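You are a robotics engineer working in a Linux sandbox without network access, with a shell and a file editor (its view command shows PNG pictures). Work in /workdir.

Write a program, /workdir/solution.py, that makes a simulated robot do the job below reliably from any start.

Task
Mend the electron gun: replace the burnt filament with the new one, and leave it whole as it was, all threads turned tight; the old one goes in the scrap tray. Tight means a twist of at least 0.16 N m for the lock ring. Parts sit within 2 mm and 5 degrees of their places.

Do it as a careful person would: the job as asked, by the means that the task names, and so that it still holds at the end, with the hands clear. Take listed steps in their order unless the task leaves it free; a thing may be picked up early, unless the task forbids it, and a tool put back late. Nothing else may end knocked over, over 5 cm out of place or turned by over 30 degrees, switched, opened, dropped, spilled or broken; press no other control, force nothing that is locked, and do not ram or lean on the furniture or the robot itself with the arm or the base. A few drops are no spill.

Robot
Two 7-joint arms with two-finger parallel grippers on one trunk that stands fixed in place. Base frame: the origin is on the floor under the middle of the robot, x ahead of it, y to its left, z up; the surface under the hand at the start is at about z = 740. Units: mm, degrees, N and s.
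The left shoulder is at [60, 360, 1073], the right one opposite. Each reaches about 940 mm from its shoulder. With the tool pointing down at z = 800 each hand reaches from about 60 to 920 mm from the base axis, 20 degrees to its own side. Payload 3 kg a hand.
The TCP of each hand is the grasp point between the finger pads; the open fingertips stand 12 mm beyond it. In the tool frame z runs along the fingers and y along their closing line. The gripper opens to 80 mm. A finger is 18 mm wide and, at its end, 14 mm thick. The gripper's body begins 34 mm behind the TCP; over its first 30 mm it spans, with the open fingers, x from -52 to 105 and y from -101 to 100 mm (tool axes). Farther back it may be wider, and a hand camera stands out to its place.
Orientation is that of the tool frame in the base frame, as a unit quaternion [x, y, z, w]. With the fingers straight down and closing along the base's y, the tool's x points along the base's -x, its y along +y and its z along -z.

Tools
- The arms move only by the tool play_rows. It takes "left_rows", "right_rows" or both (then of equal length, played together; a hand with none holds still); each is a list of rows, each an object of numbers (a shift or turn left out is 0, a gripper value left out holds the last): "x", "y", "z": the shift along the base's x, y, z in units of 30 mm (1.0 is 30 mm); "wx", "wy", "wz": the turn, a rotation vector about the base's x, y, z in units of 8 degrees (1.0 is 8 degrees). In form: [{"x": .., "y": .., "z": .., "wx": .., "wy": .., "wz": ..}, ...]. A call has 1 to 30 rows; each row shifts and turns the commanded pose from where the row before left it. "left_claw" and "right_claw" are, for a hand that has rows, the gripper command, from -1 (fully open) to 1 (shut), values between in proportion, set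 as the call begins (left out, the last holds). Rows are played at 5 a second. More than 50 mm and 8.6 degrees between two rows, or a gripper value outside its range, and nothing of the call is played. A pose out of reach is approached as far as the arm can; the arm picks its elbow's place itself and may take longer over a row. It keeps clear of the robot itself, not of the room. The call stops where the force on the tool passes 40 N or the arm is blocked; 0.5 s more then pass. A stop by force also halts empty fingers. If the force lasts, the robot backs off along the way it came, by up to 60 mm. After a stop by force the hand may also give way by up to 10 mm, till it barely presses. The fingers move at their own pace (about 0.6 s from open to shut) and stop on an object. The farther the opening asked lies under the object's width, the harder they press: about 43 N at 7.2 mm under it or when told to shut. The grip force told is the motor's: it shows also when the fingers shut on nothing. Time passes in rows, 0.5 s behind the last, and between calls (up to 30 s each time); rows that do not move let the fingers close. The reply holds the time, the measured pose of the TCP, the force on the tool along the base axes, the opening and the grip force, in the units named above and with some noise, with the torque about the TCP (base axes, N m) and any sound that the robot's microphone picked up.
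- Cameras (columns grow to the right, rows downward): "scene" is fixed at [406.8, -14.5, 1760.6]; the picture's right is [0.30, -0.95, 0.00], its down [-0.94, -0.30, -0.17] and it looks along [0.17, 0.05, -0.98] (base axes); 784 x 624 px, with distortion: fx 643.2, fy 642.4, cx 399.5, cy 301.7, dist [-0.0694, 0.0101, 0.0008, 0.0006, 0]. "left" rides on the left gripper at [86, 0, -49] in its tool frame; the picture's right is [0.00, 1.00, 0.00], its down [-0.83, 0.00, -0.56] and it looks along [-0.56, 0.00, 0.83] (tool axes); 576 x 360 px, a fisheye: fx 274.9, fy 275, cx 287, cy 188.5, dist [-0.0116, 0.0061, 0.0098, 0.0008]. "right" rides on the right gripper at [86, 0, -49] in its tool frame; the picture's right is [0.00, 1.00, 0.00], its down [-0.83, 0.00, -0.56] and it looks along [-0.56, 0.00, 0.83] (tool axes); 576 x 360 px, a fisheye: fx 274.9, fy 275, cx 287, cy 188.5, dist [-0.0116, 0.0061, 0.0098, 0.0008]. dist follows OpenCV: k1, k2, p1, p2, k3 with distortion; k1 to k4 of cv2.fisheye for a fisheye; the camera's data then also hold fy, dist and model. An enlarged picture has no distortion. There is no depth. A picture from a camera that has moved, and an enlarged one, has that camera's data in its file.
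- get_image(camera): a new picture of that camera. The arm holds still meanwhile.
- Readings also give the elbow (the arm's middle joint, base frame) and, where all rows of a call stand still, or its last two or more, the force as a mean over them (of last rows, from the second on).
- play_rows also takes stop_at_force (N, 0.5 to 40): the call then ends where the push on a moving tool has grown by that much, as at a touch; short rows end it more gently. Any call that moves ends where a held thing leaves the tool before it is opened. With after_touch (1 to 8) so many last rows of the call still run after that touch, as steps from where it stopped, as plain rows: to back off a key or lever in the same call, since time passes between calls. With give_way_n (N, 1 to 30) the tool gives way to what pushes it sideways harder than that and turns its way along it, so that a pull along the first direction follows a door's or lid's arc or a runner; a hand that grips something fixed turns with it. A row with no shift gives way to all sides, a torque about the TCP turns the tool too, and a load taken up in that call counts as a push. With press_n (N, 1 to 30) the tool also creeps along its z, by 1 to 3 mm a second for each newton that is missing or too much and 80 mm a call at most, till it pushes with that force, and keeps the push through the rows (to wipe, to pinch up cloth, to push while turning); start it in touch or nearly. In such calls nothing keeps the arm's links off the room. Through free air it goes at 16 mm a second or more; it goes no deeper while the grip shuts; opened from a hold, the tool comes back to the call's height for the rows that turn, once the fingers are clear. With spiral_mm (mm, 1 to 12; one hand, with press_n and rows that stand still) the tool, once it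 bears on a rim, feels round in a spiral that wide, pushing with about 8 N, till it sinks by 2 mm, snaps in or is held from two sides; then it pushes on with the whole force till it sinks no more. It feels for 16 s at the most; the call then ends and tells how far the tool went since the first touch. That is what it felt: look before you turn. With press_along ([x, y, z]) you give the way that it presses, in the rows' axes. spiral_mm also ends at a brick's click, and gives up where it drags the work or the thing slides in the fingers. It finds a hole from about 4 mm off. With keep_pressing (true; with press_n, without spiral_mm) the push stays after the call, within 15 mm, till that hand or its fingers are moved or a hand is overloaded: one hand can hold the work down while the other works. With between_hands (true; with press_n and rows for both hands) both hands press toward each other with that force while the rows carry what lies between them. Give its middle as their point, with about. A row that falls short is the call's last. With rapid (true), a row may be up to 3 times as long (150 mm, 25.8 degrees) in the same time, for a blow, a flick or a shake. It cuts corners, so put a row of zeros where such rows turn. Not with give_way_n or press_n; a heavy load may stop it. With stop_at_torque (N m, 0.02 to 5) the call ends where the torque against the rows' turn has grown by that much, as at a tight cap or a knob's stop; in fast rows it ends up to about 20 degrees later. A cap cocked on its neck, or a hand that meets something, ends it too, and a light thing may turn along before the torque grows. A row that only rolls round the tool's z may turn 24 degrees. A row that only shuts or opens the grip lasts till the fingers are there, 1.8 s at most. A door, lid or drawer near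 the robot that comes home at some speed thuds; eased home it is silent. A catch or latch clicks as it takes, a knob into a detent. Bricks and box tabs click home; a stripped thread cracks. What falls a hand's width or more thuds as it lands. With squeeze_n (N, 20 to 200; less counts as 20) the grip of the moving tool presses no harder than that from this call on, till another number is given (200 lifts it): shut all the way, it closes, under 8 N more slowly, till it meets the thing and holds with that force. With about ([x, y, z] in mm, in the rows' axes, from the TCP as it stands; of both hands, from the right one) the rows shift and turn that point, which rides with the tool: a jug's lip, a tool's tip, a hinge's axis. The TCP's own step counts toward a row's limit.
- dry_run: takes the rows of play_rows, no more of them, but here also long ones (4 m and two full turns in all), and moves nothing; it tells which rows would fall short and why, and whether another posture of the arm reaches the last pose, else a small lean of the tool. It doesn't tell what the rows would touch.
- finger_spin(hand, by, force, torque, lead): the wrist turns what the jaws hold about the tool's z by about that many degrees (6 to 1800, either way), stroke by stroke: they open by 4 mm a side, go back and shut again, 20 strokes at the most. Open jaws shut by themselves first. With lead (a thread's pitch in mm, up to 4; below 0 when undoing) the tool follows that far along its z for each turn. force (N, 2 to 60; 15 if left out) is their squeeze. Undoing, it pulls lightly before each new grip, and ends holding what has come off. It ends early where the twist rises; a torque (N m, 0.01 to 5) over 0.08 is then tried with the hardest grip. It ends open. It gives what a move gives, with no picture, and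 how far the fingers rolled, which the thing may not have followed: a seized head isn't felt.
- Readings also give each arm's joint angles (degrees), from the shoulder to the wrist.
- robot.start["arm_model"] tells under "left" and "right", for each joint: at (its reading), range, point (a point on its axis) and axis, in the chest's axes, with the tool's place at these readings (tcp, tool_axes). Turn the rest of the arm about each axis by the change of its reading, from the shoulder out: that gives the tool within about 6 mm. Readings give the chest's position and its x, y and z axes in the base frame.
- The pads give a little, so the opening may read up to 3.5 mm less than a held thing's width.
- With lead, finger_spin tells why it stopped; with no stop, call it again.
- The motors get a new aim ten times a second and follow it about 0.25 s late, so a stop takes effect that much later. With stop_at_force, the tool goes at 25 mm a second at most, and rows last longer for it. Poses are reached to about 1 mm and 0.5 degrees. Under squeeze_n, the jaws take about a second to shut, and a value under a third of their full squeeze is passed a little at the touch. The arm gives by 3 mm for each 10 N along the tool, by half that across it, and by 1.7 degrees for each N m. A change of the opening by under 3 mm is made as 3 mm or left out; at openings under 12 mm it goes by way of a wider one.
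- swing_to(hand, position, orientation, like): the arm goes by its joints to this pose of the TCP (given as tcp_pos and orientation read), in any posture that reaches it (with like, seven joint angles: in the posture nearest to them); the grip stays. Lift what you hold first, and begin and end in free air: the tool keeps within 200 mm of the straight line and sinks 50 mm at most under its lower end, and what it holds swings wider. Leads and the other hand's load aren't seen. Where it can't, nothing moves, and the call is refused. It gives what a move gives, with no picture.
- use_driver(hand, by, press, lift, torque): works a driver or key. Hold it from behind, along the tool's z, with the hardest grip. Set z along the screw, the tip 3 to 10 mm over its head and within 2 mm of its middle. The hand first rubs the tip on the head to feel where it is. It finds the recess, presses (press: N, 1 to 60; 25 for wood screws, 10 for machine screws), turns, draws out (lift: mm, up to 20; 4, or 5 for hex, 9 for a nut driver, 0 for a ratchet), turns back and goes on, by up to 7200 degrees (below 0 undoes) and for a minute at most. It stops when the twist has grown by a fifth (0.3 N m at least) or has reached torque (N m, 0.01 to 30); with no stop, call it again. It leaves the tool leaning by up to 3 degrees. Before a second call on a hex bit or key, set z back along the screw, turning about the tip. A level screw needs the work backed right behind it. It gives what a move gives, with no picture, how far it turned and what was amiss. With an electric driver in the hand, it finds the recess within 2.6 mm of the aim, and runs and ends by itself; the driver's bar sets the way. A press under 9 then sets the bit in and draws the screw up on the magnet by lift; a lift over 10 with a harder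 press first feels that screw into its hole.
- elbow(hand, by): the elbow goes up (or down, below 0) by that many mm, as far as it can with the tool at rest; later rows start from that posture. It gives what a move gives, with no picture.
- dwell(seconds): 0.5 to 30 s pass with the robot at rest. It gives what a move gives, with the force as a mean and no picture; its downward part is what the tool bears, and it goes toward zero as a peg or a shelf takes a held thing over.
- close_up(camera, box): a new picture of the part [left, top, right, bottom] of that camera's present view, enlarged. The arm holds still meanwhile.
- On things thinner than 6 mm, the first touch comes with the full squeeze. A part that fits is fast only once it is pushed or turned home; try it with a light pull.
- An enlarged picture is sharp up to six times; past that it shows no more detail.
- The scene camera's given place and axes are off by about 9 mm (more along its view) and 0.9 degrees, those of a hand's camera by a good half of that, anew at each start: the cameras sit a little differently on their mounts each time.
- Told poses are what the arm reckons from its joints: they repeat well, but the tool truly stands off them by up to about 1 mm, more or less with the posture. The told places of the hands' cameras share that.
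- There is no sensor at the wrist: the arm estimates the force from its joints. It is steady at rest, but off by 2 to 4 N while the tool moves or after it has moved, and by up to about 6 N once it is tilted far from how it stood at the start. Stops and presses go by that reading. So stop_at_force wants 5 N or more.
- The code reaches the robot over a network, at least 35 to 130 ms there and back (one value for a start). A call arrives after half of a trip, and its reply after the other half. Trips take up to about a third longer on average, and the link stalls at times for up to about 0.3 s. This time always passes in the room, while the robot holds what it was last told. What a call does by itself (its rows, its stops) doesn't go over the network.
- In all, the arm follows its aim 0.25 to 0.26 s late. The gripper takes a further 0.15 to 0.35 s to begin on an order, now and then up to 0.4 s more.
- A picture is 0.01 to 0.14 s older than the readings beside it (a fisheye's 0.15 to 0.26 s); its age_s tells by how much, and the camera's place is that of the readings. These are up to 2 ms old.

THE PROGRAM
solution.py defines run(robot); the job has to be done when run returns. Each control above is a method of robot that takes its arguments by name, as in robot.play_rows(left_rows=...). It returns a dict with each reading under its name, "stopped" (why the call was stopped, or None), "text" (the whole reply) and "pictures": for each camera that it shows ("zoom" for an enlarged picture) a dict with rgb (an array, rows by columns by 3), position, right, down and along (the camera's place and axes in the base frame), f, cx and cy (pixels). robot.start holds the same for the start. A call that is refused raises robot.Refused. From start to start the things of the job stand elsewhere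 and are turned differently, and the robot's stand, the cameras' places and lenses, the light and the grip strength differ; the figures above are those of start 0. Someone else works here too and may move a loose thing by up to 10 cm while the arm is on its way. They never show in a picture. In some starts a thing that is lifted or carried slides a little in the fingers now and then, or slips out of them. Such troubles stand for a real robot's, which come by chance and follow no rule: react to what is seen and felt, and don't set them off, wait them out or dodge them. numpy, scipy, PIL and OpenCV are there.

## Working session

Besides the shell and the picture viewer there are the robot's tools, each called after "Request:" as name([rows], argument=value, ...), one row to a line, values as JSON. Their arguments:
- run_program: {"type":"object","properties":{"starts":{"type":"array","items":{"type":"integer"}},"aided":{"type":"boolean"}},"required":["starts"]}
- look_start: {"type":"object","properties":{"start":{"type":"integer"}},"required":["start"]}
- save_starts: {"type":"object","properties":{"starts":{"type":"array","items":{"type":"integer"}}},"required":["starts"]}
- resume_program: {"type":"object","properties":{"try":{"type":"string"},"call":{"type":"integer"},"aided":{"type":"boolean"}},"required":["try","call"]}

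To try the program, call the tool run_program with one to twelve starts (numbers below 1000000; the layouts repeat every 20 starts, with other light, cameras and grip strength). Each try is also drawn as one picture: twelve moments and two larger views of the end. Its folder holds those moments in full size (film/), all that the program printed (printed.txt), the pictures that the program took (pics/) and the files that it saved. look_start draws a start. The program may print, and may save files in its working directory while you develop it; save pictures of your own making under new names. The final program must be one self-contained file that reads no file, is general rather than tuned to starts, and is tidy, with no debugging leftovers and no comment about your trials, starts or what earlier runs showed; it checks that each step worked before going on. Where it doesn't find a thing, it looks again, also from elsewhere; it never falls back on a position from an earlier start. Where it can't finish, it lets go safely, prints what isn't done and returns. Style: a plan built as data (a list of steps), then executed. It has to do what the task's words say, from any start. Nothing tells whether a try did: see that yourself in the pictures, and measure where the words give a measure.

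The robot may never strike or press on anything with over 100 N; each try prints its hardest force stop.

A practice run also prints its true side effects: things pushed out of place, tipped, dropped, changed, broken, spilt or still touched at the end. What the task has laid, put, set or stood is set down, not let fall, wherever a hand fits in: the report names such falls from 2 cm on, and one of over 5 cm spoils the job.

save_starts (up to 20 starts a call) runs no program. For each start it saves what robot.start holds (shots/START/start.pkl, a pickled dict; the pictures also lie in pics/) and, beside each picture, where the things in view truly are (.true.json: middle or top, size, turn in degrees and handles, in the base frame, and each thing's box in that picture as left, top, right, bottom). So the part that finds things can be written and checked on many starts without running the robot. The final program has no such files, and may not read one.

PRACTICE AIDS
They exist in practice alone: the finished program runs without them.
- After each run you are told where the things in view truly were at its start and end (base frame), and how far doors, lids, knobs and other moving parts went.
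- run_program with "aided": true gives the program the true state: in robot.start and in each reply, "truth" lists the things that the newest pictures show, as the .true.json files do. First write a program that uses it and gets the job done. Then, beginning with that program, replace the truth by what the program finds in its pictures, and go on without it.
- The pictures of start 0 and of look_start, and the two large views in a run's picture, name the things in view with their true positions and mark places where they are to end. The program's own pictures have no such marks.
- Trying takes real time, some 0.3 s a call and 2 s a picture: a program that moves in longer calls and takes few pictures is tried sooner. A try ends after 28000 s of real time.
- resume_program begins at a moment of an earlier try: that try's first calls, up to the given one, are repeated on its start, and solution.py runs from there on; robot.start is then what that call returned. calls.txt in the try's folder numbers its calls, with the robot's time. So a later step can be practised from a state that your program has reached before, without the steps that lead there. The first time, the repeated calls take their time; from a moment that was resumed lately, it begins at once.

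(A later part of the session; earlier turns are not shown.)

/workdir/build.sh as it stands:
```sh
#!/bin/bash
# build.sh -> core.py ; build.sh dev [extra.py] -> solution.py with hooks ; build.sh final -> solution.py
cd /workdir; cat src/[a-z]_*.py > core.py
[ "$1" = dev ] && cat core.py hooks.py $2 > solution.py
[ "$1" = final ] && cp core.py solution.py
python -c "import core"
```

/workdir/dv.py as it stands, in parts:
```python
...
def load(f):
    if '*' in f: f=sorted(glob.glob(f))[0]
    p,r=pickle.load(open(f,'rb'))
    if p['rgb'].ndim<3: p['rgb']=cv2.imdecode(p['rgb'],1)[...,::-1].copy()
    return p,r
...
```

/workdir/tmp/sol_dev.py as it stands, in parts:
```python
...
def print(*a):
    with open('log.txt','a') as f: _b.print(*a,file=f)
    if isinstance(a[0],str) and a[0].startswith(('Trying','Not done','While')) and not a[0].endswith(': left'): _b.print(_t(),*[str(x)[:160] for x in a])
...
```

View /workdir/tmp/a113.png

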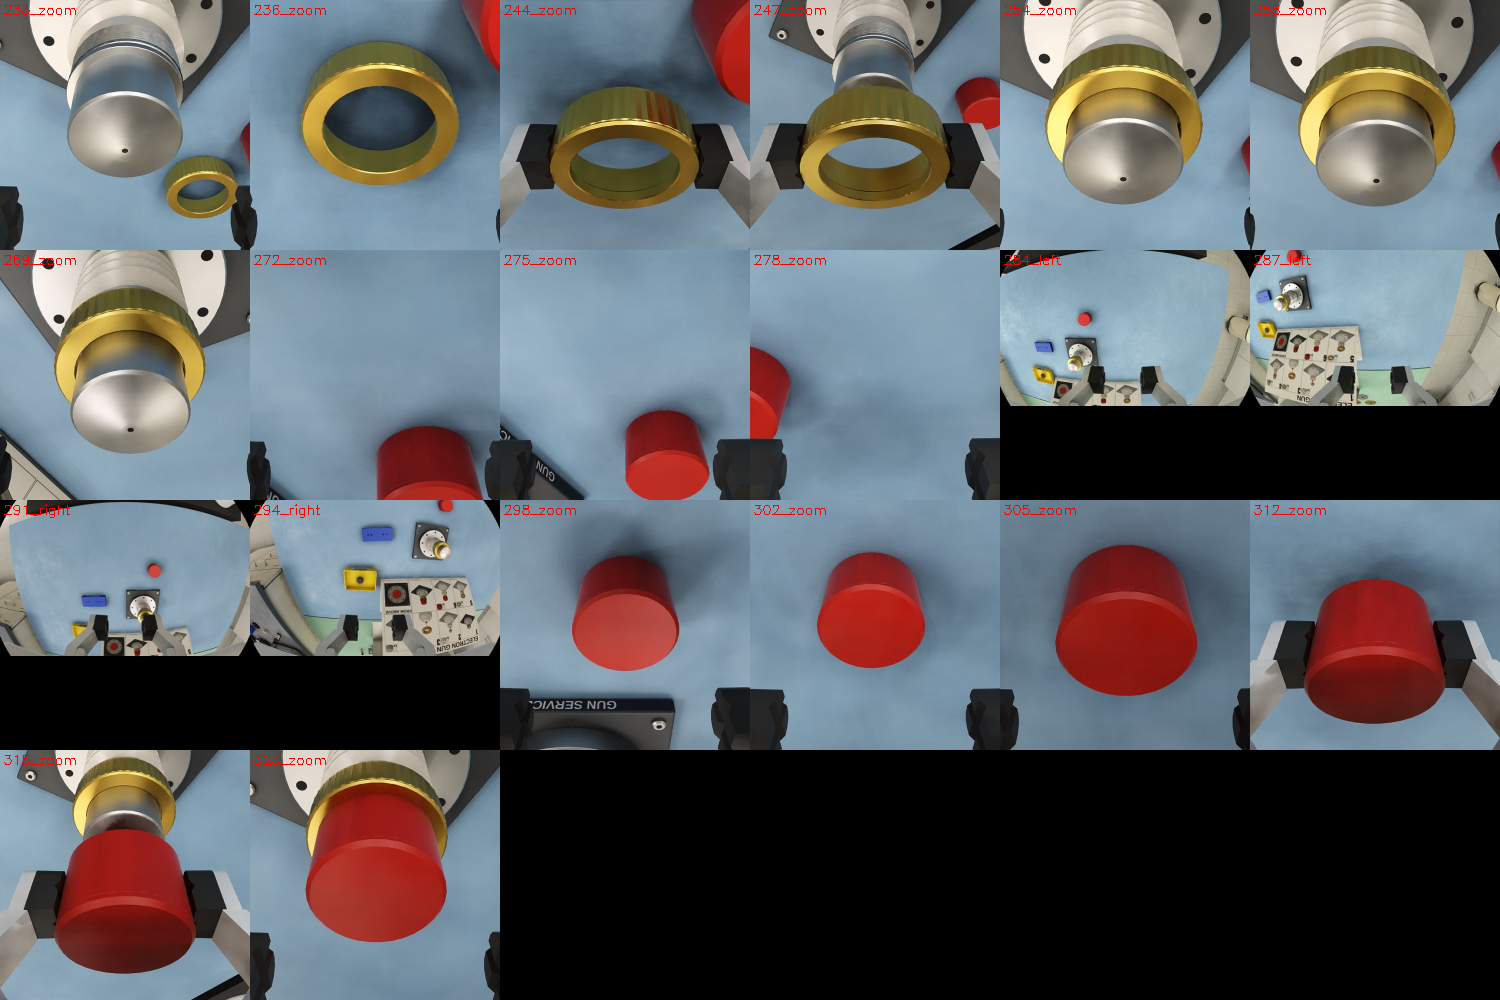

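View /workdir/tmp/a116.png

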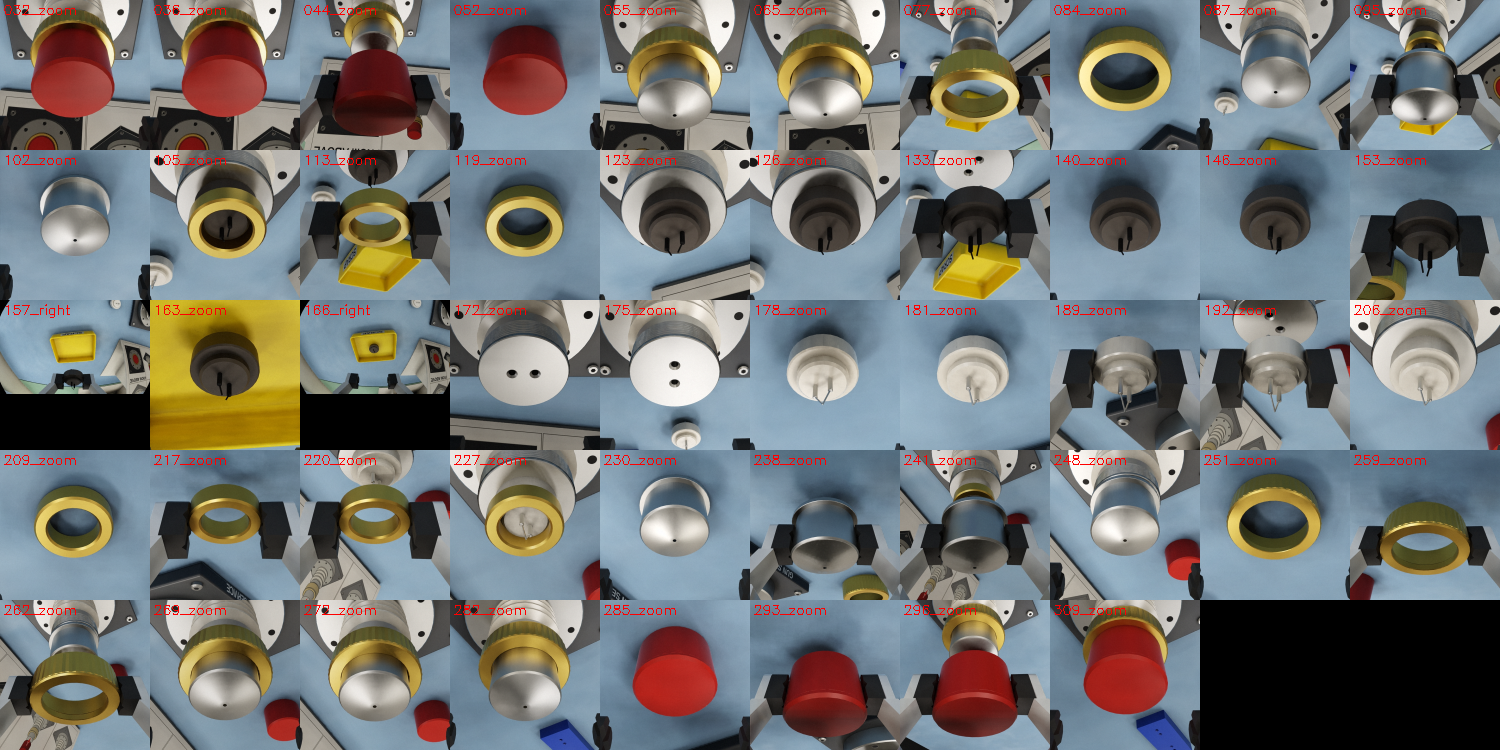

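View /workdir/tmp/a120.png

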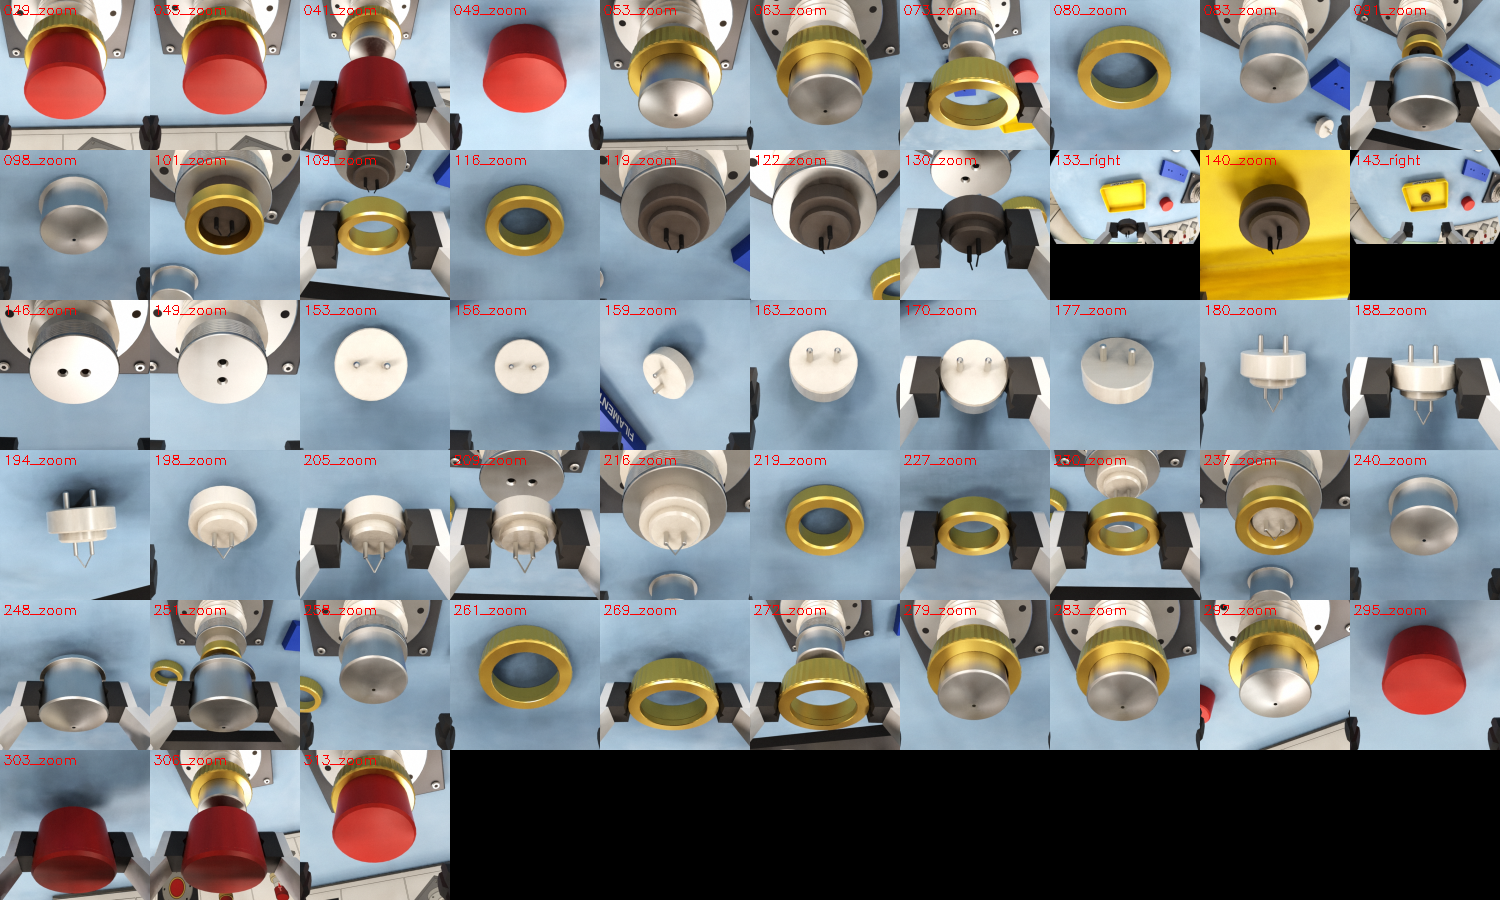

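```bash
cd /workdir; awk '$2>292 && $2<350' runs/026_start113/calls.txt | awk '{printf "%s:%s:%s ",$1,$2,substr($4,1,5)}'; cat > solution.py <<'EOF'
def run(robot):
    print("\n".join(l for l in robot.start["text"].split("\n") if l.startswith(("right_tcp","right_ori","clock"))))
EOF
python - <<'EOF'
import json,glob,cv2,numpy as np,os
from core import *
for f in sorted(glob.glob('runs/026_start113/pics/*.json')):
    n=int(os.path.basename(f)[:3])
    if 130<n<205: 
        j=json.load(open(f)); print(os.path.basename(f),np.round(j['position']))
EOF
```

```text
140:292.8:play_ 141:292.9:close 142:293.1:dry_r 143:296.6:play_ 144:296.7:close 145:297.7:dry_r 146:300.3:play_ 147:300.4:close 148:301.3:dry_r 149:305.0:play_ 150:305.1:close 151:306.0:dry_r 152:306.8:play_ 153:310.3:play_ 154:311.5:play_ 155:312.7:play_ 156:313.9:play_ 157:314.1:close 158:314.8:dry_r 159:317.6:play_ 160:317.7:close 161:318.6:dry_r 162:319.4:play_ 163:320.3:play_ 164:323.1:play_ 165:324.6:play_ 166:326.2:play_ 167:326.4:close 168:327.4:dry_r 169:329.4:play_ 170:329.6:close 171:330.2:dry_r 172:331.1:play_ 173:334.6:play_ 174:336.3:play_ 175:337.5:play_ 176:338.6:play_ 177:338.7:close 178:339.4:dry_r 179:342.3:play_ 180:342.4:close 181:343.0:dry_r 182:343.9:play_ 183:344.7:play_ 184:347.6:play_ 185:349.2:play_ 132_zoom.json [451.  86. 846.]
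135_zoom.json [644.  43. 931.]
139_zoom.json [612. -74. 931.]
146_zoom.json [615. -74. 912.]
150_right.json [ 610. -256.  929.]
156_zoom.json [ 649. -298.  860.]
159_right.json [ 613. -256.  928.]
163_zoom.json [484.  -0. 928.]
166_zoom.json [570. -86. 928.]
169_zoom.json [ 420. -197.  854.]
172_zoom.json [ 550. -216.  854.]
180_zoom.json [ 557. -210.  829.]
183_zoom.json [614. -74. 905.]
190_zoom.json [615. -73. 931.]
194_zoom.json [419. -32. 846.]
201_zoom.json [420. -33. 820.]
204_zoom.json [614. -76. 916.]
```

Request:
resume_program(try="026_start113", call=144)

```text
start 113: the program ran to its end; ended at 296 s after 0 calls; force stops 1, the hardest at 40 N; side effects: none; picture: runs/032_start113/film.png
truly, at the start (base frame, mm): new filament middle [496.0, -149.0, 753.0], turned 104.0 degrees; dust cover middle [570.0, 0.0, 846.0], turned -90.0 degrees; lock ring middle [570.0, 0.0, 823.0], turned -90.0 degrees; gun scrap top [722.0, -254.0, 744.0], turned -92.0 degrees; filament holder middle [552.0, -191.0, 747.0], turned -88.0 degrees; leaflet middle [815.0, 35.0, 873.0], turned -88.0 degrees; scrap tray middle [722.0, -254.0, 753.0], turned -92.0 degrees
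truly, at the end (base frame, mm): new filament middle [496.0, -149.0, 753.0], turned 104.0 degrees; spacer ring middle [375.0, 42.0, 744.0], turned -83.0 degrees; grid cup middle [549.0, 159.0, 755.0], turned -90.0 degrees; dust cover middle [414.0, -36.0, 754.0], turned -90.0 degrees; lock ring middle [444.0, 98.0, 748.0], turned 135.0 degrees; burnt filament middle [725.0, -255.0, 757.0], turned 177.0 degrees; gun scrap top [722.0, -254.0, 744.0], turned -92.0 degrees; filament holder middle [552.0, -191.0, 747.0], turned -88.0 degrees; leaflet middle [815.0, 35.0, 873.0], turned -88.0 degrees; scrap tray middle [722.0, -254.0, 753.0], turned -92.0 degrees
```

Request:
resume_program(try="026_start113", call=157)

```text
start 113: the program ran to its end; ended at 314 s after 0 calls; force stops 0; side effects: gun filament is still touched; picture: runs/033_start113/film.png
truly, at the start (base frame, mm): new filament middle [496.0, -149.0, 753.0], turned 104.0 degrees; dust cover middle [570.0, 0.0, 846.0], turned -90.0 degrees; lock ring middle [570.0, 0.0, 823.0], turned -90.0 degrees; gun scrap top [722.0, -254.0, 744.0], turned -92.0 degrees; filament holder middle [552.0, -191.0, 747.0], turned -88.0 degrees; leaflet middle [815.0, 35.0, 873.0], turned -88.0 degrees; scrap tray middle [722.0, -254.0, 753.0], turned -92.0 degrees
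truly, at the end (base frame, mm): new filament middle [496.0, -149.0, 772.0], turned 103.0 degrees; spacer ring middle [375.0, 42.0, 744.0], turned -83.0 degrees; grid cup middle [549.0, 159.0, 755.0], turned -90.0 degrees; dust cover middle [414.0, -36.0, 754.0], turned -90.0 degrees; lock ring middle [444.0, 98.0, 748.0], turned 135.0 degrees; burnt filament middle [725.0, -255.0, 757.0], turned 177.0 degrees; gun scrap top [722.0, -254.0, 744.0], turned -92.0 degrees; filament holder middle [552.0, -191.0, 747.0], turned -88.0 degrees; scrap tray middle [722.0, -254.0, 753.0], turned -92.0 degrees; leaflet middle [815.0, 35.0, 873.0], turned -88.0 degrees
```

Request:
resume_program(try="026_start113", call=167)

```text
start 113: the program ran to its end; ended at 326 s after 0 calls; force stops 0; side effects: none; picture: runs/034_start113/film.png
truly, at the start (base frame, mm): new filament middle [496.0, -149.0, 753.0], turned 104.0 degrees; dust cover middle [570.0, 0.0, 846.0], turned -90.0 degrees; lock ring middle [570.0, 0.0, 823.0], turned -90.0 degrees; gun scrap top [722.0, -254.0, 744.0], turned -92.0 degrees; filament holder middle [552.0, -191.0, 747.0], turned -88.0 degrees; leaflet middle [815.0, 35.0, 873.0], turned -88.0 degrees; scrap tray middle [722.0, -254.0, 753.0], turned -92.0 degrees
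truly, at the end (base frame, mm): new filament middle [570.0, 0.0, 830.0], turned 89.0 degrees; spacer ring middle [375.0, 42.0, 744.0], turned -83.0 degrees; grid cup middle [549.0, 159.0, 755.0], turned -90.0 degrees; dust cover middle [414.0, -36.0, 754.0], turned -90.0 degrees; lock ring middle [444.0, 98.0, 748.0], turned 135.0 degrees; burnt filament middle [725.0, -255.0, 757.0], turned 177.0 degrees; gun scrap top [722.0, -254.0, 744.0], turned -92.0 degrees; filament holder middle [552.0, -191.0, 747.0], turned -88.0 degrees; leaflet middle [815.0, 35.0, 873.0], turned -88.0 degrees; scrap tray middle [722.0, -254.0, 753.0], turned -92.0 degrees
```

Request:
resume_program(try="026_start113", call=169)

```text
start 113: the program ran to its end; ended at 330 s after 0 calls; force stops 0; side effects: none; picture: runs/035_start113/film.png
truly, at the start (base frame, mm): new filament middle [496.0, -149.0, 753.0], turned 104.0 degrees; dust cover middle [570.0, 0.0, 846.0], turned -90.0 degrees; lock ring middle [570.0, 0.0, 823.0], turned -90.0 degrees; gun scrap top [722.0, -254.0, 744.0], turned -92.0 degrees; filament holder middle [552.0, -191.0, 747.0], turned -88.0 degrees; leaflet middle [815.0, 35.0, 873.0], turned -88.0 degrees; scrap tray middle [722.0, -254.0, 753.0], turned -92.0 degrees
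truly, at the end (base frame, mm): new filament middle [570.0, 0.0, 830.0], turned 89.0 degrees; spacer ring middle [389.0, 111.0, 744.0], turned -83.0 degrees; grid cup middle [549.0, 159.0, 755.0], turned -90.0 degrees; dust cover middle [414.0, -36.0, 754.0], turned -90.0 degrees; lock ring middle [444.0, 98.0, 748.0], turned 135.0 degrees; burnt filament middle [725.0, -255.0, 757.0], turned 177.0 degrees; gun scrap top [722.0, -254.0, 744.0], turned -92.0 degrees; filament holder middle [552.0, -191.0, 747.0], turned -88.0 degrees; leaflet middle [815.0, 35.0, 873.0], turned -88.0 degrees
clock: 329.5
right_tcp_pos: [376.1, 42.6, 799.1]
right_orientation: [0.866, -0.5, 0.003, 0.0]
```

```bash
cd /workdir; ./build.sh dev; sed -n 80,140p hooks.py
```

```text
(no output)
```

Request:
run_program(starts=[124,125,126,127,128,129,130,131,132,133,134,135])

```text
start 124: the program ran to its end; ended at 556 s after 269 calls; force stops 0; side effects: none; picture: runs/036_start124/film.png
truly, at the start (base frame, mm): new filament middle [560.0, -46.0, 753.0], turned -161.0 degrees; dust cover middle [720.0, 100.0, 846.0], turned -90.0 degrees; lock ring middle [720.0, 100.0, 823.0], turned -90.0 degrees; gun scrap top [763.0, -189.0, 744.0], turned -57.0 degrees; scrap tray middle [763.0, -189.0, 753.0], turned -57.0 degrees; filament holder middle [702.0, -49.0, 747.0], turned -87.0 degrees
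truly, at the end (base frame, mm): new filament middle [720.0, 100.0, 830.0], turned -89.0 degrees; dust cover middle [720.0, 101.0, 846.0], turned -90.0 degrees; lock ring middle [720.0, 100.0, 823.0], turned 64.0 degrees; burnt filament middle [767.0, -190.0, 757.0], turned -149.0 degrees; gun scrap top [763.0, -189.0, 744.0], turned -57.0 degrees

start 125: the program ran to its end; ended at 560 s after 268 calls; force stops 0; side effects: none; picture: runs/036_start125/film.png
truly, at the start (base frame, mm): new filament middle [663.0, -177.0, 753.0], turned 25.0 degrees; dust cover middle [670.0, 150.0, 846.0], turned -90.0 degrees; lock ring middle [670.0, 150.0, 823.0], turned -90.0 degrees; gun scrap top [706.0, 6.0, 744.0], turned -13.0 degrees; filament holder middle [562.0, 35.0, 747.0], turned -76.0 degrees; scrap tray middle [706.0, 6.0, 753.0], turned -13.0 degrees
truly, at the end (base frame, mm): new filament middle [670.0, 150.0, 830.0], turned 91.0 degrees; spacer ring middle [670.0, 150.0, 838.0], turned -90.0 degrees; grid cup middle [671.0, 150.0, 840.0], turned -90.0 degrees; dust cover middle [671.0, 150.0, 846.0], turned -90.0 degrees; lock ring middle [670.0, 150.0, 823.0], turned 39.0 degrees; burnt filament middle [709.0, 6.0, 757.0], turned 136.0 degrees; gun scrap top [706.0, 6.0, 744.0], turned -13.0 degrees

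start 126: the program ran to its end; ended at 492 s after 247 calls; force stops 0; side effects: none; picture: runs/036_start126/film.png
truly, at the start (base frame, mm): new filament middle [427.0, -126.0, 753.0], turned -91.0 degrees; dust cover middle [570.0, 0.0, 846.0], turned -90.0 degrees; lock ring middle [570.0, 0.0, 823.0], turned -90.0 degrees; gun scrap top [694.0, -143.0, 744.0], turned 0.0 degrees; filament holder middle [535.0, -205.0, 747.0], turned -90.0 degrees; leaflet middle [877.0, -55.0, 873.0], turned -90.0 degrees; scrap tray middle [694.0, -143.0, 753.0], turned 0.0 degrees
truly, at the end (base frame, mm): new filament middle [570.0, 0.0, 830.0], turned -90.0 degrees; dust cover middle [571.0, -1.0, 846.0], turned -91.0 degrees; lock ring middle [570.0, 0.0, 823.0], turned -82.0 degrees; burnt filament middle [701.0, -144.0, 757.0], turned 149.0 degrees; gun scrap top [695.0, -143.0, 744.0], turned 0.0 degrees

start 127: the program ran to its end; ended at 564 s after 269 calls; force stops 0; side effects: none; picture: runs/036_start127/film.png
truly, at the start (base frame, mm): new filament middle [518.0, -134.0, 753.0], turned 5.0 degrees; dust cover middle [570.0, 100.0, 846.0], turned -90.0 degrees; lock ring middle [570.0, 100.0, 823.0], turned -90.0 degrees; gun scrap top [617.0, -191.0, 744.0], turned -83.0 degrees; leaflet middle [824.0, 171.0, 873.0], turned -101.0 degrees; scrap tray middle [617.0, -191.0, 753.0], turned -83.0 degrees; filament holder middle [522.0, -76.0, 747.0], turned -90.0 degrees
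truly, at the end (base frame, mm): new filament middle [570.0, 100.0, 830.0], turned 90.0 degrees; dust cover middle [571.0, 100.0, 846.0], turned -90.0 degrees; lock ring middle [570.0, 100.0, 823.0], turned 74.0 degrees; burnt filament middle [620.0, -191.0, 757.0], turned 149.0 degrees; gun scrap top [617.0, -191.0, 744.0], turned -83.0 degrees

start 128: the program ran to its end; ended at 563 s after 269 calls; force stops 0; side effects: none; picture: runs/036_start128/film.png
truly, at the start (base frame, mm): new filament middle [535.0, 48.0, 753.0], turned -13.0 degrees; dust cover middle [570.0, 150.0, 846.0], turned -90.0 degrees; lock ring middle [570.0, 150.0, 823.0], turned -90.0 degrees; gun scrap top [633.0, -42.0, 744.0], turned 114.0 degrees; filament holder middle [485.0, -73.0, 747.0], turned -69.0 degrees; scrap tray middle [633.0, -42.0, 753.0], turned 114.0 degrees
truly, at the end (base frame, mm): new filament middle [570.0, 150.0, 830.0], turned 89.0 degrees; dust cover middle [570.0, 151.0, 846.0], turned -90.0 degrees; lock ring middle [570.0, 150.0, 823.0], turned 180.0 degrees; burnt filament middle [635.0, -45.0, 757.0], turned 150.0 degrees; gun scrap top [633.0, -42.0, 744.0], turned 114.0 degrees
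 206.1 Trying to unscrew the lock ring and take it off: stopped in row 10 (right hand): the held thing left the tool; the commanded pose is now the measured one

start 129: the program ran to its end; ended at 496 s after 248 calls; force stops 0; side effects: none; picture: runs/036_start129/film.png
truly, at the start (base frame, mm): new filament middle [607.0, -104.0, 753.0], turned 144.0 degrees; dust cover middle [620.0, 0.0, 846.0], turned -90.0 degrees; lock ring middle [620.0, 0.0, 823.0], turned -90.0 degrees; gun scrap top [765.0, -261.0, 744.0], turned -110.0 degrees; filament holder middle [575.0, -248.0, 747.0], turned -121.0 degrees; leaflet middle [852.0, 53.0, 873.0], turned -87.0 degrees; scrap tray middle [765.0, -261.0, 753.0], turned -110.0 degrees
truly, at the end (base frame, mm): new filament middle [620.0, 0.0, 830.0], turned 91.0 degrees; dust cover middle [620.0, 0.0, 846.0], turned -90.0 degrees; lock ring middle [620.0, 0.0, 823.0], turned -103.0 degrees; burnt filament middle [769.0, -261.0, 757.0], turned 89.0 degrees; gun scrap top [765.0, -261.0, 744.0], turned -110.0 degrees

start 130: the program ran to its end; ended at 659 s after 298 calls; force stops 0; side effects: none; picture: runs/036_start130/film.png
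truly, at the start (base frame, mm): new filament middle [605.0, -54.0, 751.0], turned 5.0 degrees; dust cover middle [720.0, 50.0, 846.0], turned -90.0 degrees; lock ring middle [720.0, 50.0, 823.0], turned -90.0 degrees; gun scrap top [841.0, -196.0, 744.0], turned -70.0 degrees; filament holder middle [648.0, -109.0, 747.0], turned -129.0 degrees
truly, at the end (base frame, mm): new filament middle [720.0, 50.0, 830.0], turned 90.0 degrees; dust cover middle [721.0, 50.0, 845.0], turned -91.0 degrees; lock ring middle [720.0, 50.0, 823.0], turned 61.0 degrees; burnt filament middle [840.0, -204.0, 756.0], turned 150.0 degrees; gun scrap top [841.0, -196.0, 744.0], turned -70.0 degrees

start 131: the program ran to its end; ended at 704 s after 352 calls; force stops 0; side effects: none; picture: runs/036_start131/film.png
truly, at the start (base frame, mm): new filament middle [689.0, -199.0, 753.0], turned -83.0 degrees; dust cover middle [670.0, 100.0, 846.0], turned -90.0 degrees; lock ring middle [670.0, 100.0, 823.0], turned -90.0 degrees; gun scrap top [793.0, -86.0, 744.0], turned -86.0 degrees; filament holder middle [603.0, -141.0, 747.0], turned -68.0 degrees; scrap tray middle [793.0, -86.0, 753.0], turned -86.0 degrees
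truly, at the end (base frame, mm): new filament middle [670.0, 100.0, 830.0], turned -89.0 degrees; spacer ring middle [670.0, 100.0, 838.0], turned 148.0 degrees; grid cup middle [670.0, 100.0, 840.0], turned -91.0 degrees; dust cover middle [671.0, 100.0, 846.0], turned -92.0 degrees; lock ring middle [670.0, 100.0, 823.0], turned 38.0 degrees; burnt filament middle [795.0, -87.0, 757.0], turned -149.0 degrees; gun scrap top [793.0, -85.0, 744.0], turned -86.0 degrees
  44.3 Trying to take off the dust cover: stopped in row 12 (right hand): the held thing left the tool; the commanded pose is now the measured one
 301.7 Trying to take off the spacer ring: stopped in row 6 (right hand): the held thing left the tool; the commanded pose is now the measured one
 493.1 Trying to put back the grid cup: stopped in row 4 (right hand): the held thing left the tool; the commanded pose is now the measured one

start 132: the program ran to its end; ended at 502 s after 246 calls; force stops 0; side effects: none; picture: runs/036_start132/film.png
truly, at the start (base frame, mm): new filament middle [463.0, 97.0, 753.0], turned 148.0 degrees; dust cover middle [570.0, 100.0, 846.0], turned -90.0 degrees; lock ring middle [570.0, 100.0, 823.0], turned -90.0 degrees; gun scrap top [640.0, -85.0, 744.0], turned -123.0 degrees; scrap tray middle [640.0, -85.0, 753.0], turned -123.0 degrees; filament holder middle [513.0, -52.0, 747.0], turned -101.0 degrees; leaflet middle [827.0, 75.0, 873.0], turned -89.0 degrees
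truly, at the end (base frame, mm): new filament middle [570.0, 101.0, 830.0], turned -91.0 degrees; dust cover middle [570.0, 100.0, 846.0], turned -90.0 degrees; lock ring middle [570.0, 100.0, 823.0], turned -52.0 degrees; burnt filament middle [644.0, -84.0, 757.0], turned 149.0 degrees; gun scrap top [640.0, -85.0, 744.0], turned -123.0 degrees

start 133: the program ran to its end; ended at 617 s after 285 calls; force stops 0; side effects: none; picture: runs/036_start133/film.png
truly, at the start (base frame, mm): new filament middle [496.0, -149.0, 753.0], turned 104.0 degrees; dust cover middle [570.0, 0.0, 846.0], turned -90.0 degrees; lock ring middle [570.0, 0.0, 823.0], turned -90.0 degrees; gun scrap top [722.0, -254.0, 744.0], turned -92.0 degrees; leaflet middle [815.0, 36.0, 873.0], turned -88.0 degrees; filament holder middle [552.0, -191.0, 747.0], turned -88.0 degrees; scrap tray middle [722.0, -254.0, 753.0], turned -92.0 degrees
truly, at the end (base frame, mm): new filament middle [570.0, 0.0, 830.0], turned 92.0 degrees; spacer ring middle [570.0, 0.0, 838.0], turned -84.0 degrees; grid cup middle [570.0, 1.0, 840.0], turned -103.0 degrees; dust cover middle [570.0, 1.0, 846.0], turned -91.0 degrees; lock ring middle [570.0, 0.0, 823.0], turned 48.0 degrees; burnt filament middle [723.0, -254.0, 757.0], turned 177.0 degrees; gun scrap top [722.0, -254.0, 744.0], turned -92.0 degrees

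start 134: the program ran to its end; ended at 493 s after 253 calls; force stops 0; side effects: none; picture: runs/036_start134/film.png
truly, at the start (base frame, mm): new filament middle [455.0, -168.0, 753.0], turned -79.0 degrees; dust cover middle [570.0, 100.0, 846.0], turned -90.0 degrees; lock ring middle [570.0, 100.0, 823.0], turned -90.0 degrees; gun scrap top [620.0, -168.0, 744.0], turned -128.0 degrees; scrap tray middle [620.0, -168.0, 753.0], turned -128.0 degrees; leaflet middle [822.0, 174.0, 873.0], turned -102.0 degrees; filament holder middle [488.0, -27.0, 747.0], turned -94.0 degrees
truly, at the end (base frame, mm): new filament middle [570.0, 100.0, 830.0], turned -90.0 degrees; dust cover middle [570.0, 100.0, 845.0], turned -90.0 degrees; lock ring middle [570.0, 100.0, 823.0], turned -102.0 degrees; burnt filament middle [623.0, -167.0, 757.0], turned 149.0 degrees; gun scrap top [620.0, -168.0, 744.0], turned -128.0 degrees

start 135: the program ran to its end; ended at 581 s after 270 calls; force stops 0; side effects: none; picture: runs/036_start135/film.png
truly, at the start (base frame, mm): new filament middle [484.0, 60.0, 753.0], turned 11.0 degrees; dust cover middle [570.0, 200.0, 846.0], turned -90.0 degrees; lock ring middle [570.0, 200.0, 823.0], turned -90.0 degrees; gun scrap top [721.0, -42.0, 744.0], turned -90.0 degrees; scrap tray middle [721.0, -42.0, 753.0], turned -90.0 degrees; filament holder middle [477.0, -1.0, 747.0], turned -118.0 degrees
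truly, at the end (base frame, mm): new filament middle [570.0, 200.0, 830.0], turned 89.0 degrees; dust cover middle [569.0, 200.0, 846.0], turned -90.0 degrees; lock ring middle [570.0, 200.0, 823.0], turned -2.0 degrees; burnt filament middle [724.0, -42.0, 757.0], turned 148.0 degrees; gun scrap top [721.0, -42.0, 744.0], turned -90.0 degrees
```

```bash
cd /workdir; awk '$1>225 && $1<440' runs/036_start130/log.txt | cut -c1-170 | head -70; python st.py 036 2>&1 | tail -20
```

```text
 227.8   saw w22 x1 spacer ring [498.2  27.7 743.9] tilt 0.1 share 0.81  
 230.9   saw w23 x1 burnt filament [720.5  50.4 830.1] tilt 0.1 share 0.62 spin 92 shade 0.37 
 234.3   saw w24 x1 burnt filament [720.5  50.2 829.9] tilt 0.2 share 0.66 spin -89 shade 0.32 
 239.9   feel right [720.5  50.2 836.9] yaw -239 lean 0  off [-0.4  0.3  0. ] j7 -82.8
 244.1   held w25 burnt filament True [ 0.2 -0.   9.1] askew 0.3 share 0.71 moved [-0.3 -0.   0.1] w 26.7 spin -149
 250.1   tray w26 [ 843.3 -197.7  739.6] 110 
 254.7   feel right [ 842.7 -197.7  763.8] yaw 0 lean 6  off [0.6 0.1 1.3] j7 11.0
 257.6   NO w27 x1 burnt filament [ 840.6 -203.9  756. ] tilt 12.8 share 0.22 spin -31 shade 0.26 
 274.3   saw w29 x2 burnt filament [ 840.6 -204.5  755.4] tilt 30.1 share 0.69 spin -42 shade 0.28 
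 291.4   tray w30 [ 843.3 -197.9  739.6] 110 
 298.0   socket w32 [720.7  49.5 823.4] spin 90.2 share 0.68
 301.9   NO w33 x1 new filament [604.1 -56.9 756.4] tilt 7.8 share 0.18 spin 0 shade 1.01 
 309.8   saw w35 x2 new filament [605.7 -54.4 749.9] tilt 143.9 share 0.72 spin -176 shade 1.06 
 317.1   saw w36 x1 new filament [605.7 -54.5 750.5] tilt 144.1 share 0.76 spin -176 shade 1.00 
 322.5   feel right [605.4 -51.7 760.2] yaw -265 lean -26  off [ 0.4 -0.2  0.1] j7 -37.9
 326.6   held w37 new filament False [-0.  0.  9.] askew 115.3 share 0.73 moved [ 0.1  0.  -0.1] w 26.7 spin 90
 337.2     ! play_rows stopped in row 10 (right hand): the force on the tool changed by as mu [] [ 475.9 -122.5  761.9] 26.7 [-0.5, -1.7, 1.9]
 337.2   feel right [ 476.9 -122.1  760.6] yaw -240 lean 25 touch off [-1.  -0.4  1.3] j7 -102.1
 340.0   saw w38 x1 new filament [ 476.  -115.9  753.1] tilt 89.6 share 0.67 spin -150 shade 0.83 
 345.9   saw w39 x1 new filament [ 476.4 -116.2  753.9] tilt 89.8 share 0.69 spin -150 shade 0.90 
 351.2   feel right [ 474.1 -112.1  760. ] yaw -240 lean -48  off [0.8 0.3 0.9] j7 -22.9
 355.2   held w40 new filament False [-0.7 -0.   9.6] askew 42.1 share 0.65 moved [ 0.1 -0.   0.1] w 26.6 spin -99
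 363.9     ! play_rows stopped in row 10 (right hand): the force on the tool changed by as mu [] [ 476.7 -121.   760. ] 26.6 [0.6, -1.3, 0.2]
 363.9   feel right [ 476.5 -121.5  758.8] yaw -240 lean 24 touch off [0.2 0.5 1.2] j7 -94.4
 366.7   saw w41 x1 new filament [ 471.3 -115.6  752.1] tilt 29.5 share 0.72 spin -138 shade 0.94 
 371.8   saw w42 x1 new filament [ 471.1 -115.7  752.5] tilt 30.1 share 0.69 spin -133 shade 0.99 
 377.0   feel right [ 468.8 -113.   758.5] yaw -230 lean -30  off [-0.   0.6  0.5] j7 -32.3
 381.0   held w43 new filament True [ 0.2 -0.   9.6] askew 0.3 share 0.62 moved [ 0. -0. -0.] w 26.9 spin -87
 396.8   held w44 new filament True [-0.  -0.   9.7] askew 0.2 share 0.62 moved [-0.2 -0.   0.1] w 26.9 spin 94
 401.6     ! play_rows stopped in row 7 (right hand): the force on the tool changed by as muc [] [720.8  49.5 844.1] 26.9 [0.0, -0.7, 2.3]
 401.6   feel right [720.8  49.4 835.6] yaw -175 lean 0 touch off [0.  0.1 8.5] j7 -140.7
 405.0     ! play_rows stopped in row 5 (right hand): the force on the tool changed by as muc [] [722.2  50.1 845.4] 26.9 [0.5, -1.6, 3.4]
 405.0   feel right [721.9  50.1 835.6] yaw -175 lean 0 touch off [0.3 0.  9.8] j7 -141.0
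 408.4     ! play_rows stopped in row 6 (right hand): the force on the tool changed by as muc [] [720.1  49.  843.8] 26.9 [1.1, -1.0, 2.5]
 408.4   feel right [719.6  48.8 835.6] yaw -175 lean 0 touch off [0.5 0.2 8.2] j7 -140.3
 411.3   saw w45 x1 new filament [721.   50.3 829.8] tilt 0.2 share 0.55 spin -90 shade 0.97 
 414.9   saw w46 x1 spacer ring [498.3  27.7 743.9] tilt 0.2 share 0.82  
 420.2   feel right [498.3  27.7 752.4] yaw -180 lean 0  off [ 0.  -0.1  0.2] j7 -112.1
 424.2   held w47 spacer ring True [-0.5 -0.   8.2] askew 0.3 share 0.77 moved [-0.5 -0.  -0.5] w 31.2 
 428.2   held w48 spacer ring True [-0.6 -0.   8.3] askew 0.3 share 0.75 moved [-0.1 -0.   0.1] w 31.2 
 433.8     ! play_rows stopped in row 11 (right hand): the force on the tool changed by as mu [] [721.7  49.4 846.1] 30.9 [1.3, -2.1, 2.3]
 433.8   feel right [721.3  49.5 843.2] yaw -180 lean -0 touch off [ 0.4 -0.1  2.9] j7 -136.1
 436.7   saw w49 x1 spacer ring [721.1  49.9 836.8] tilt 0.3 share 0.74  
 439.9   saw w50 x1 grid cup [547.1 171.6 754.9] tilt 0.2 share 0.55  
plug in the new filament 12 lat max 1.2 z [-0.5 -0.3 -0.1  0.5  1.2] tilt 0.5 feel [-0.3  0.3  6.2]
put back the spacer ring 12 lat max 1.2 z [-1.1 -0.5 -0.1  0.4  0.6] tilt 0.4 feel [-0.7  0.   0.9]
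put back the grid cup 12 lat max 1.7 z [-0.7 -0.4  0.   0.6  0.8] tilt 0.6 feel [-0.5  0.1  1.2]
put back the lock ring 12 lat max 1.1 z [4.8 4.9 5.5 6.  6.2] tilt 0.7 feel [4.4 5.3 6.1]
turn the lock ring tight 12 lat max 1.4 z [0.1 0.3 0.8 1.4 1.7] tilt 0.8 feel 
put back the dust cover 12 lat max 1.6 z [-1.  -0.7 -0.1  0.5  0.6] tilt 0.5 feel [-0.6 -0.1  1.1]
('held', 'burnt filament') 13 [0.56, 0.58, 0.64]
('held', 'dust cover') 37 [0.59, 0.6, 0.66]
('held', 'grid cup') 37 [0.52, 0.53, 0.61]
('held', 'lock ring') 37 [0.58, 0.61, 0.67]
('held', 'new filament') 29 [0.45, 0.48, 0.58]
('held', 'spacer ring') 37 [0.62, 0.67, 0.75]
('saw', 'burnt filament') 37 [0.51, 0.54, 0.61]
('saw', 'dust cover') 61 [0.63, 0.68, 0.73]
('saw', 'grid cup') 49 [0.44, 0.47, 0.56]
('saw', 'lock ring') 85 [0.5, 0.53, 0.64]
('saw', 'new filament') 42 [0.42, 0.46, 0.62]
('saw', 'spacer ring') 49 [0.67, 0.69, 0.77]
```

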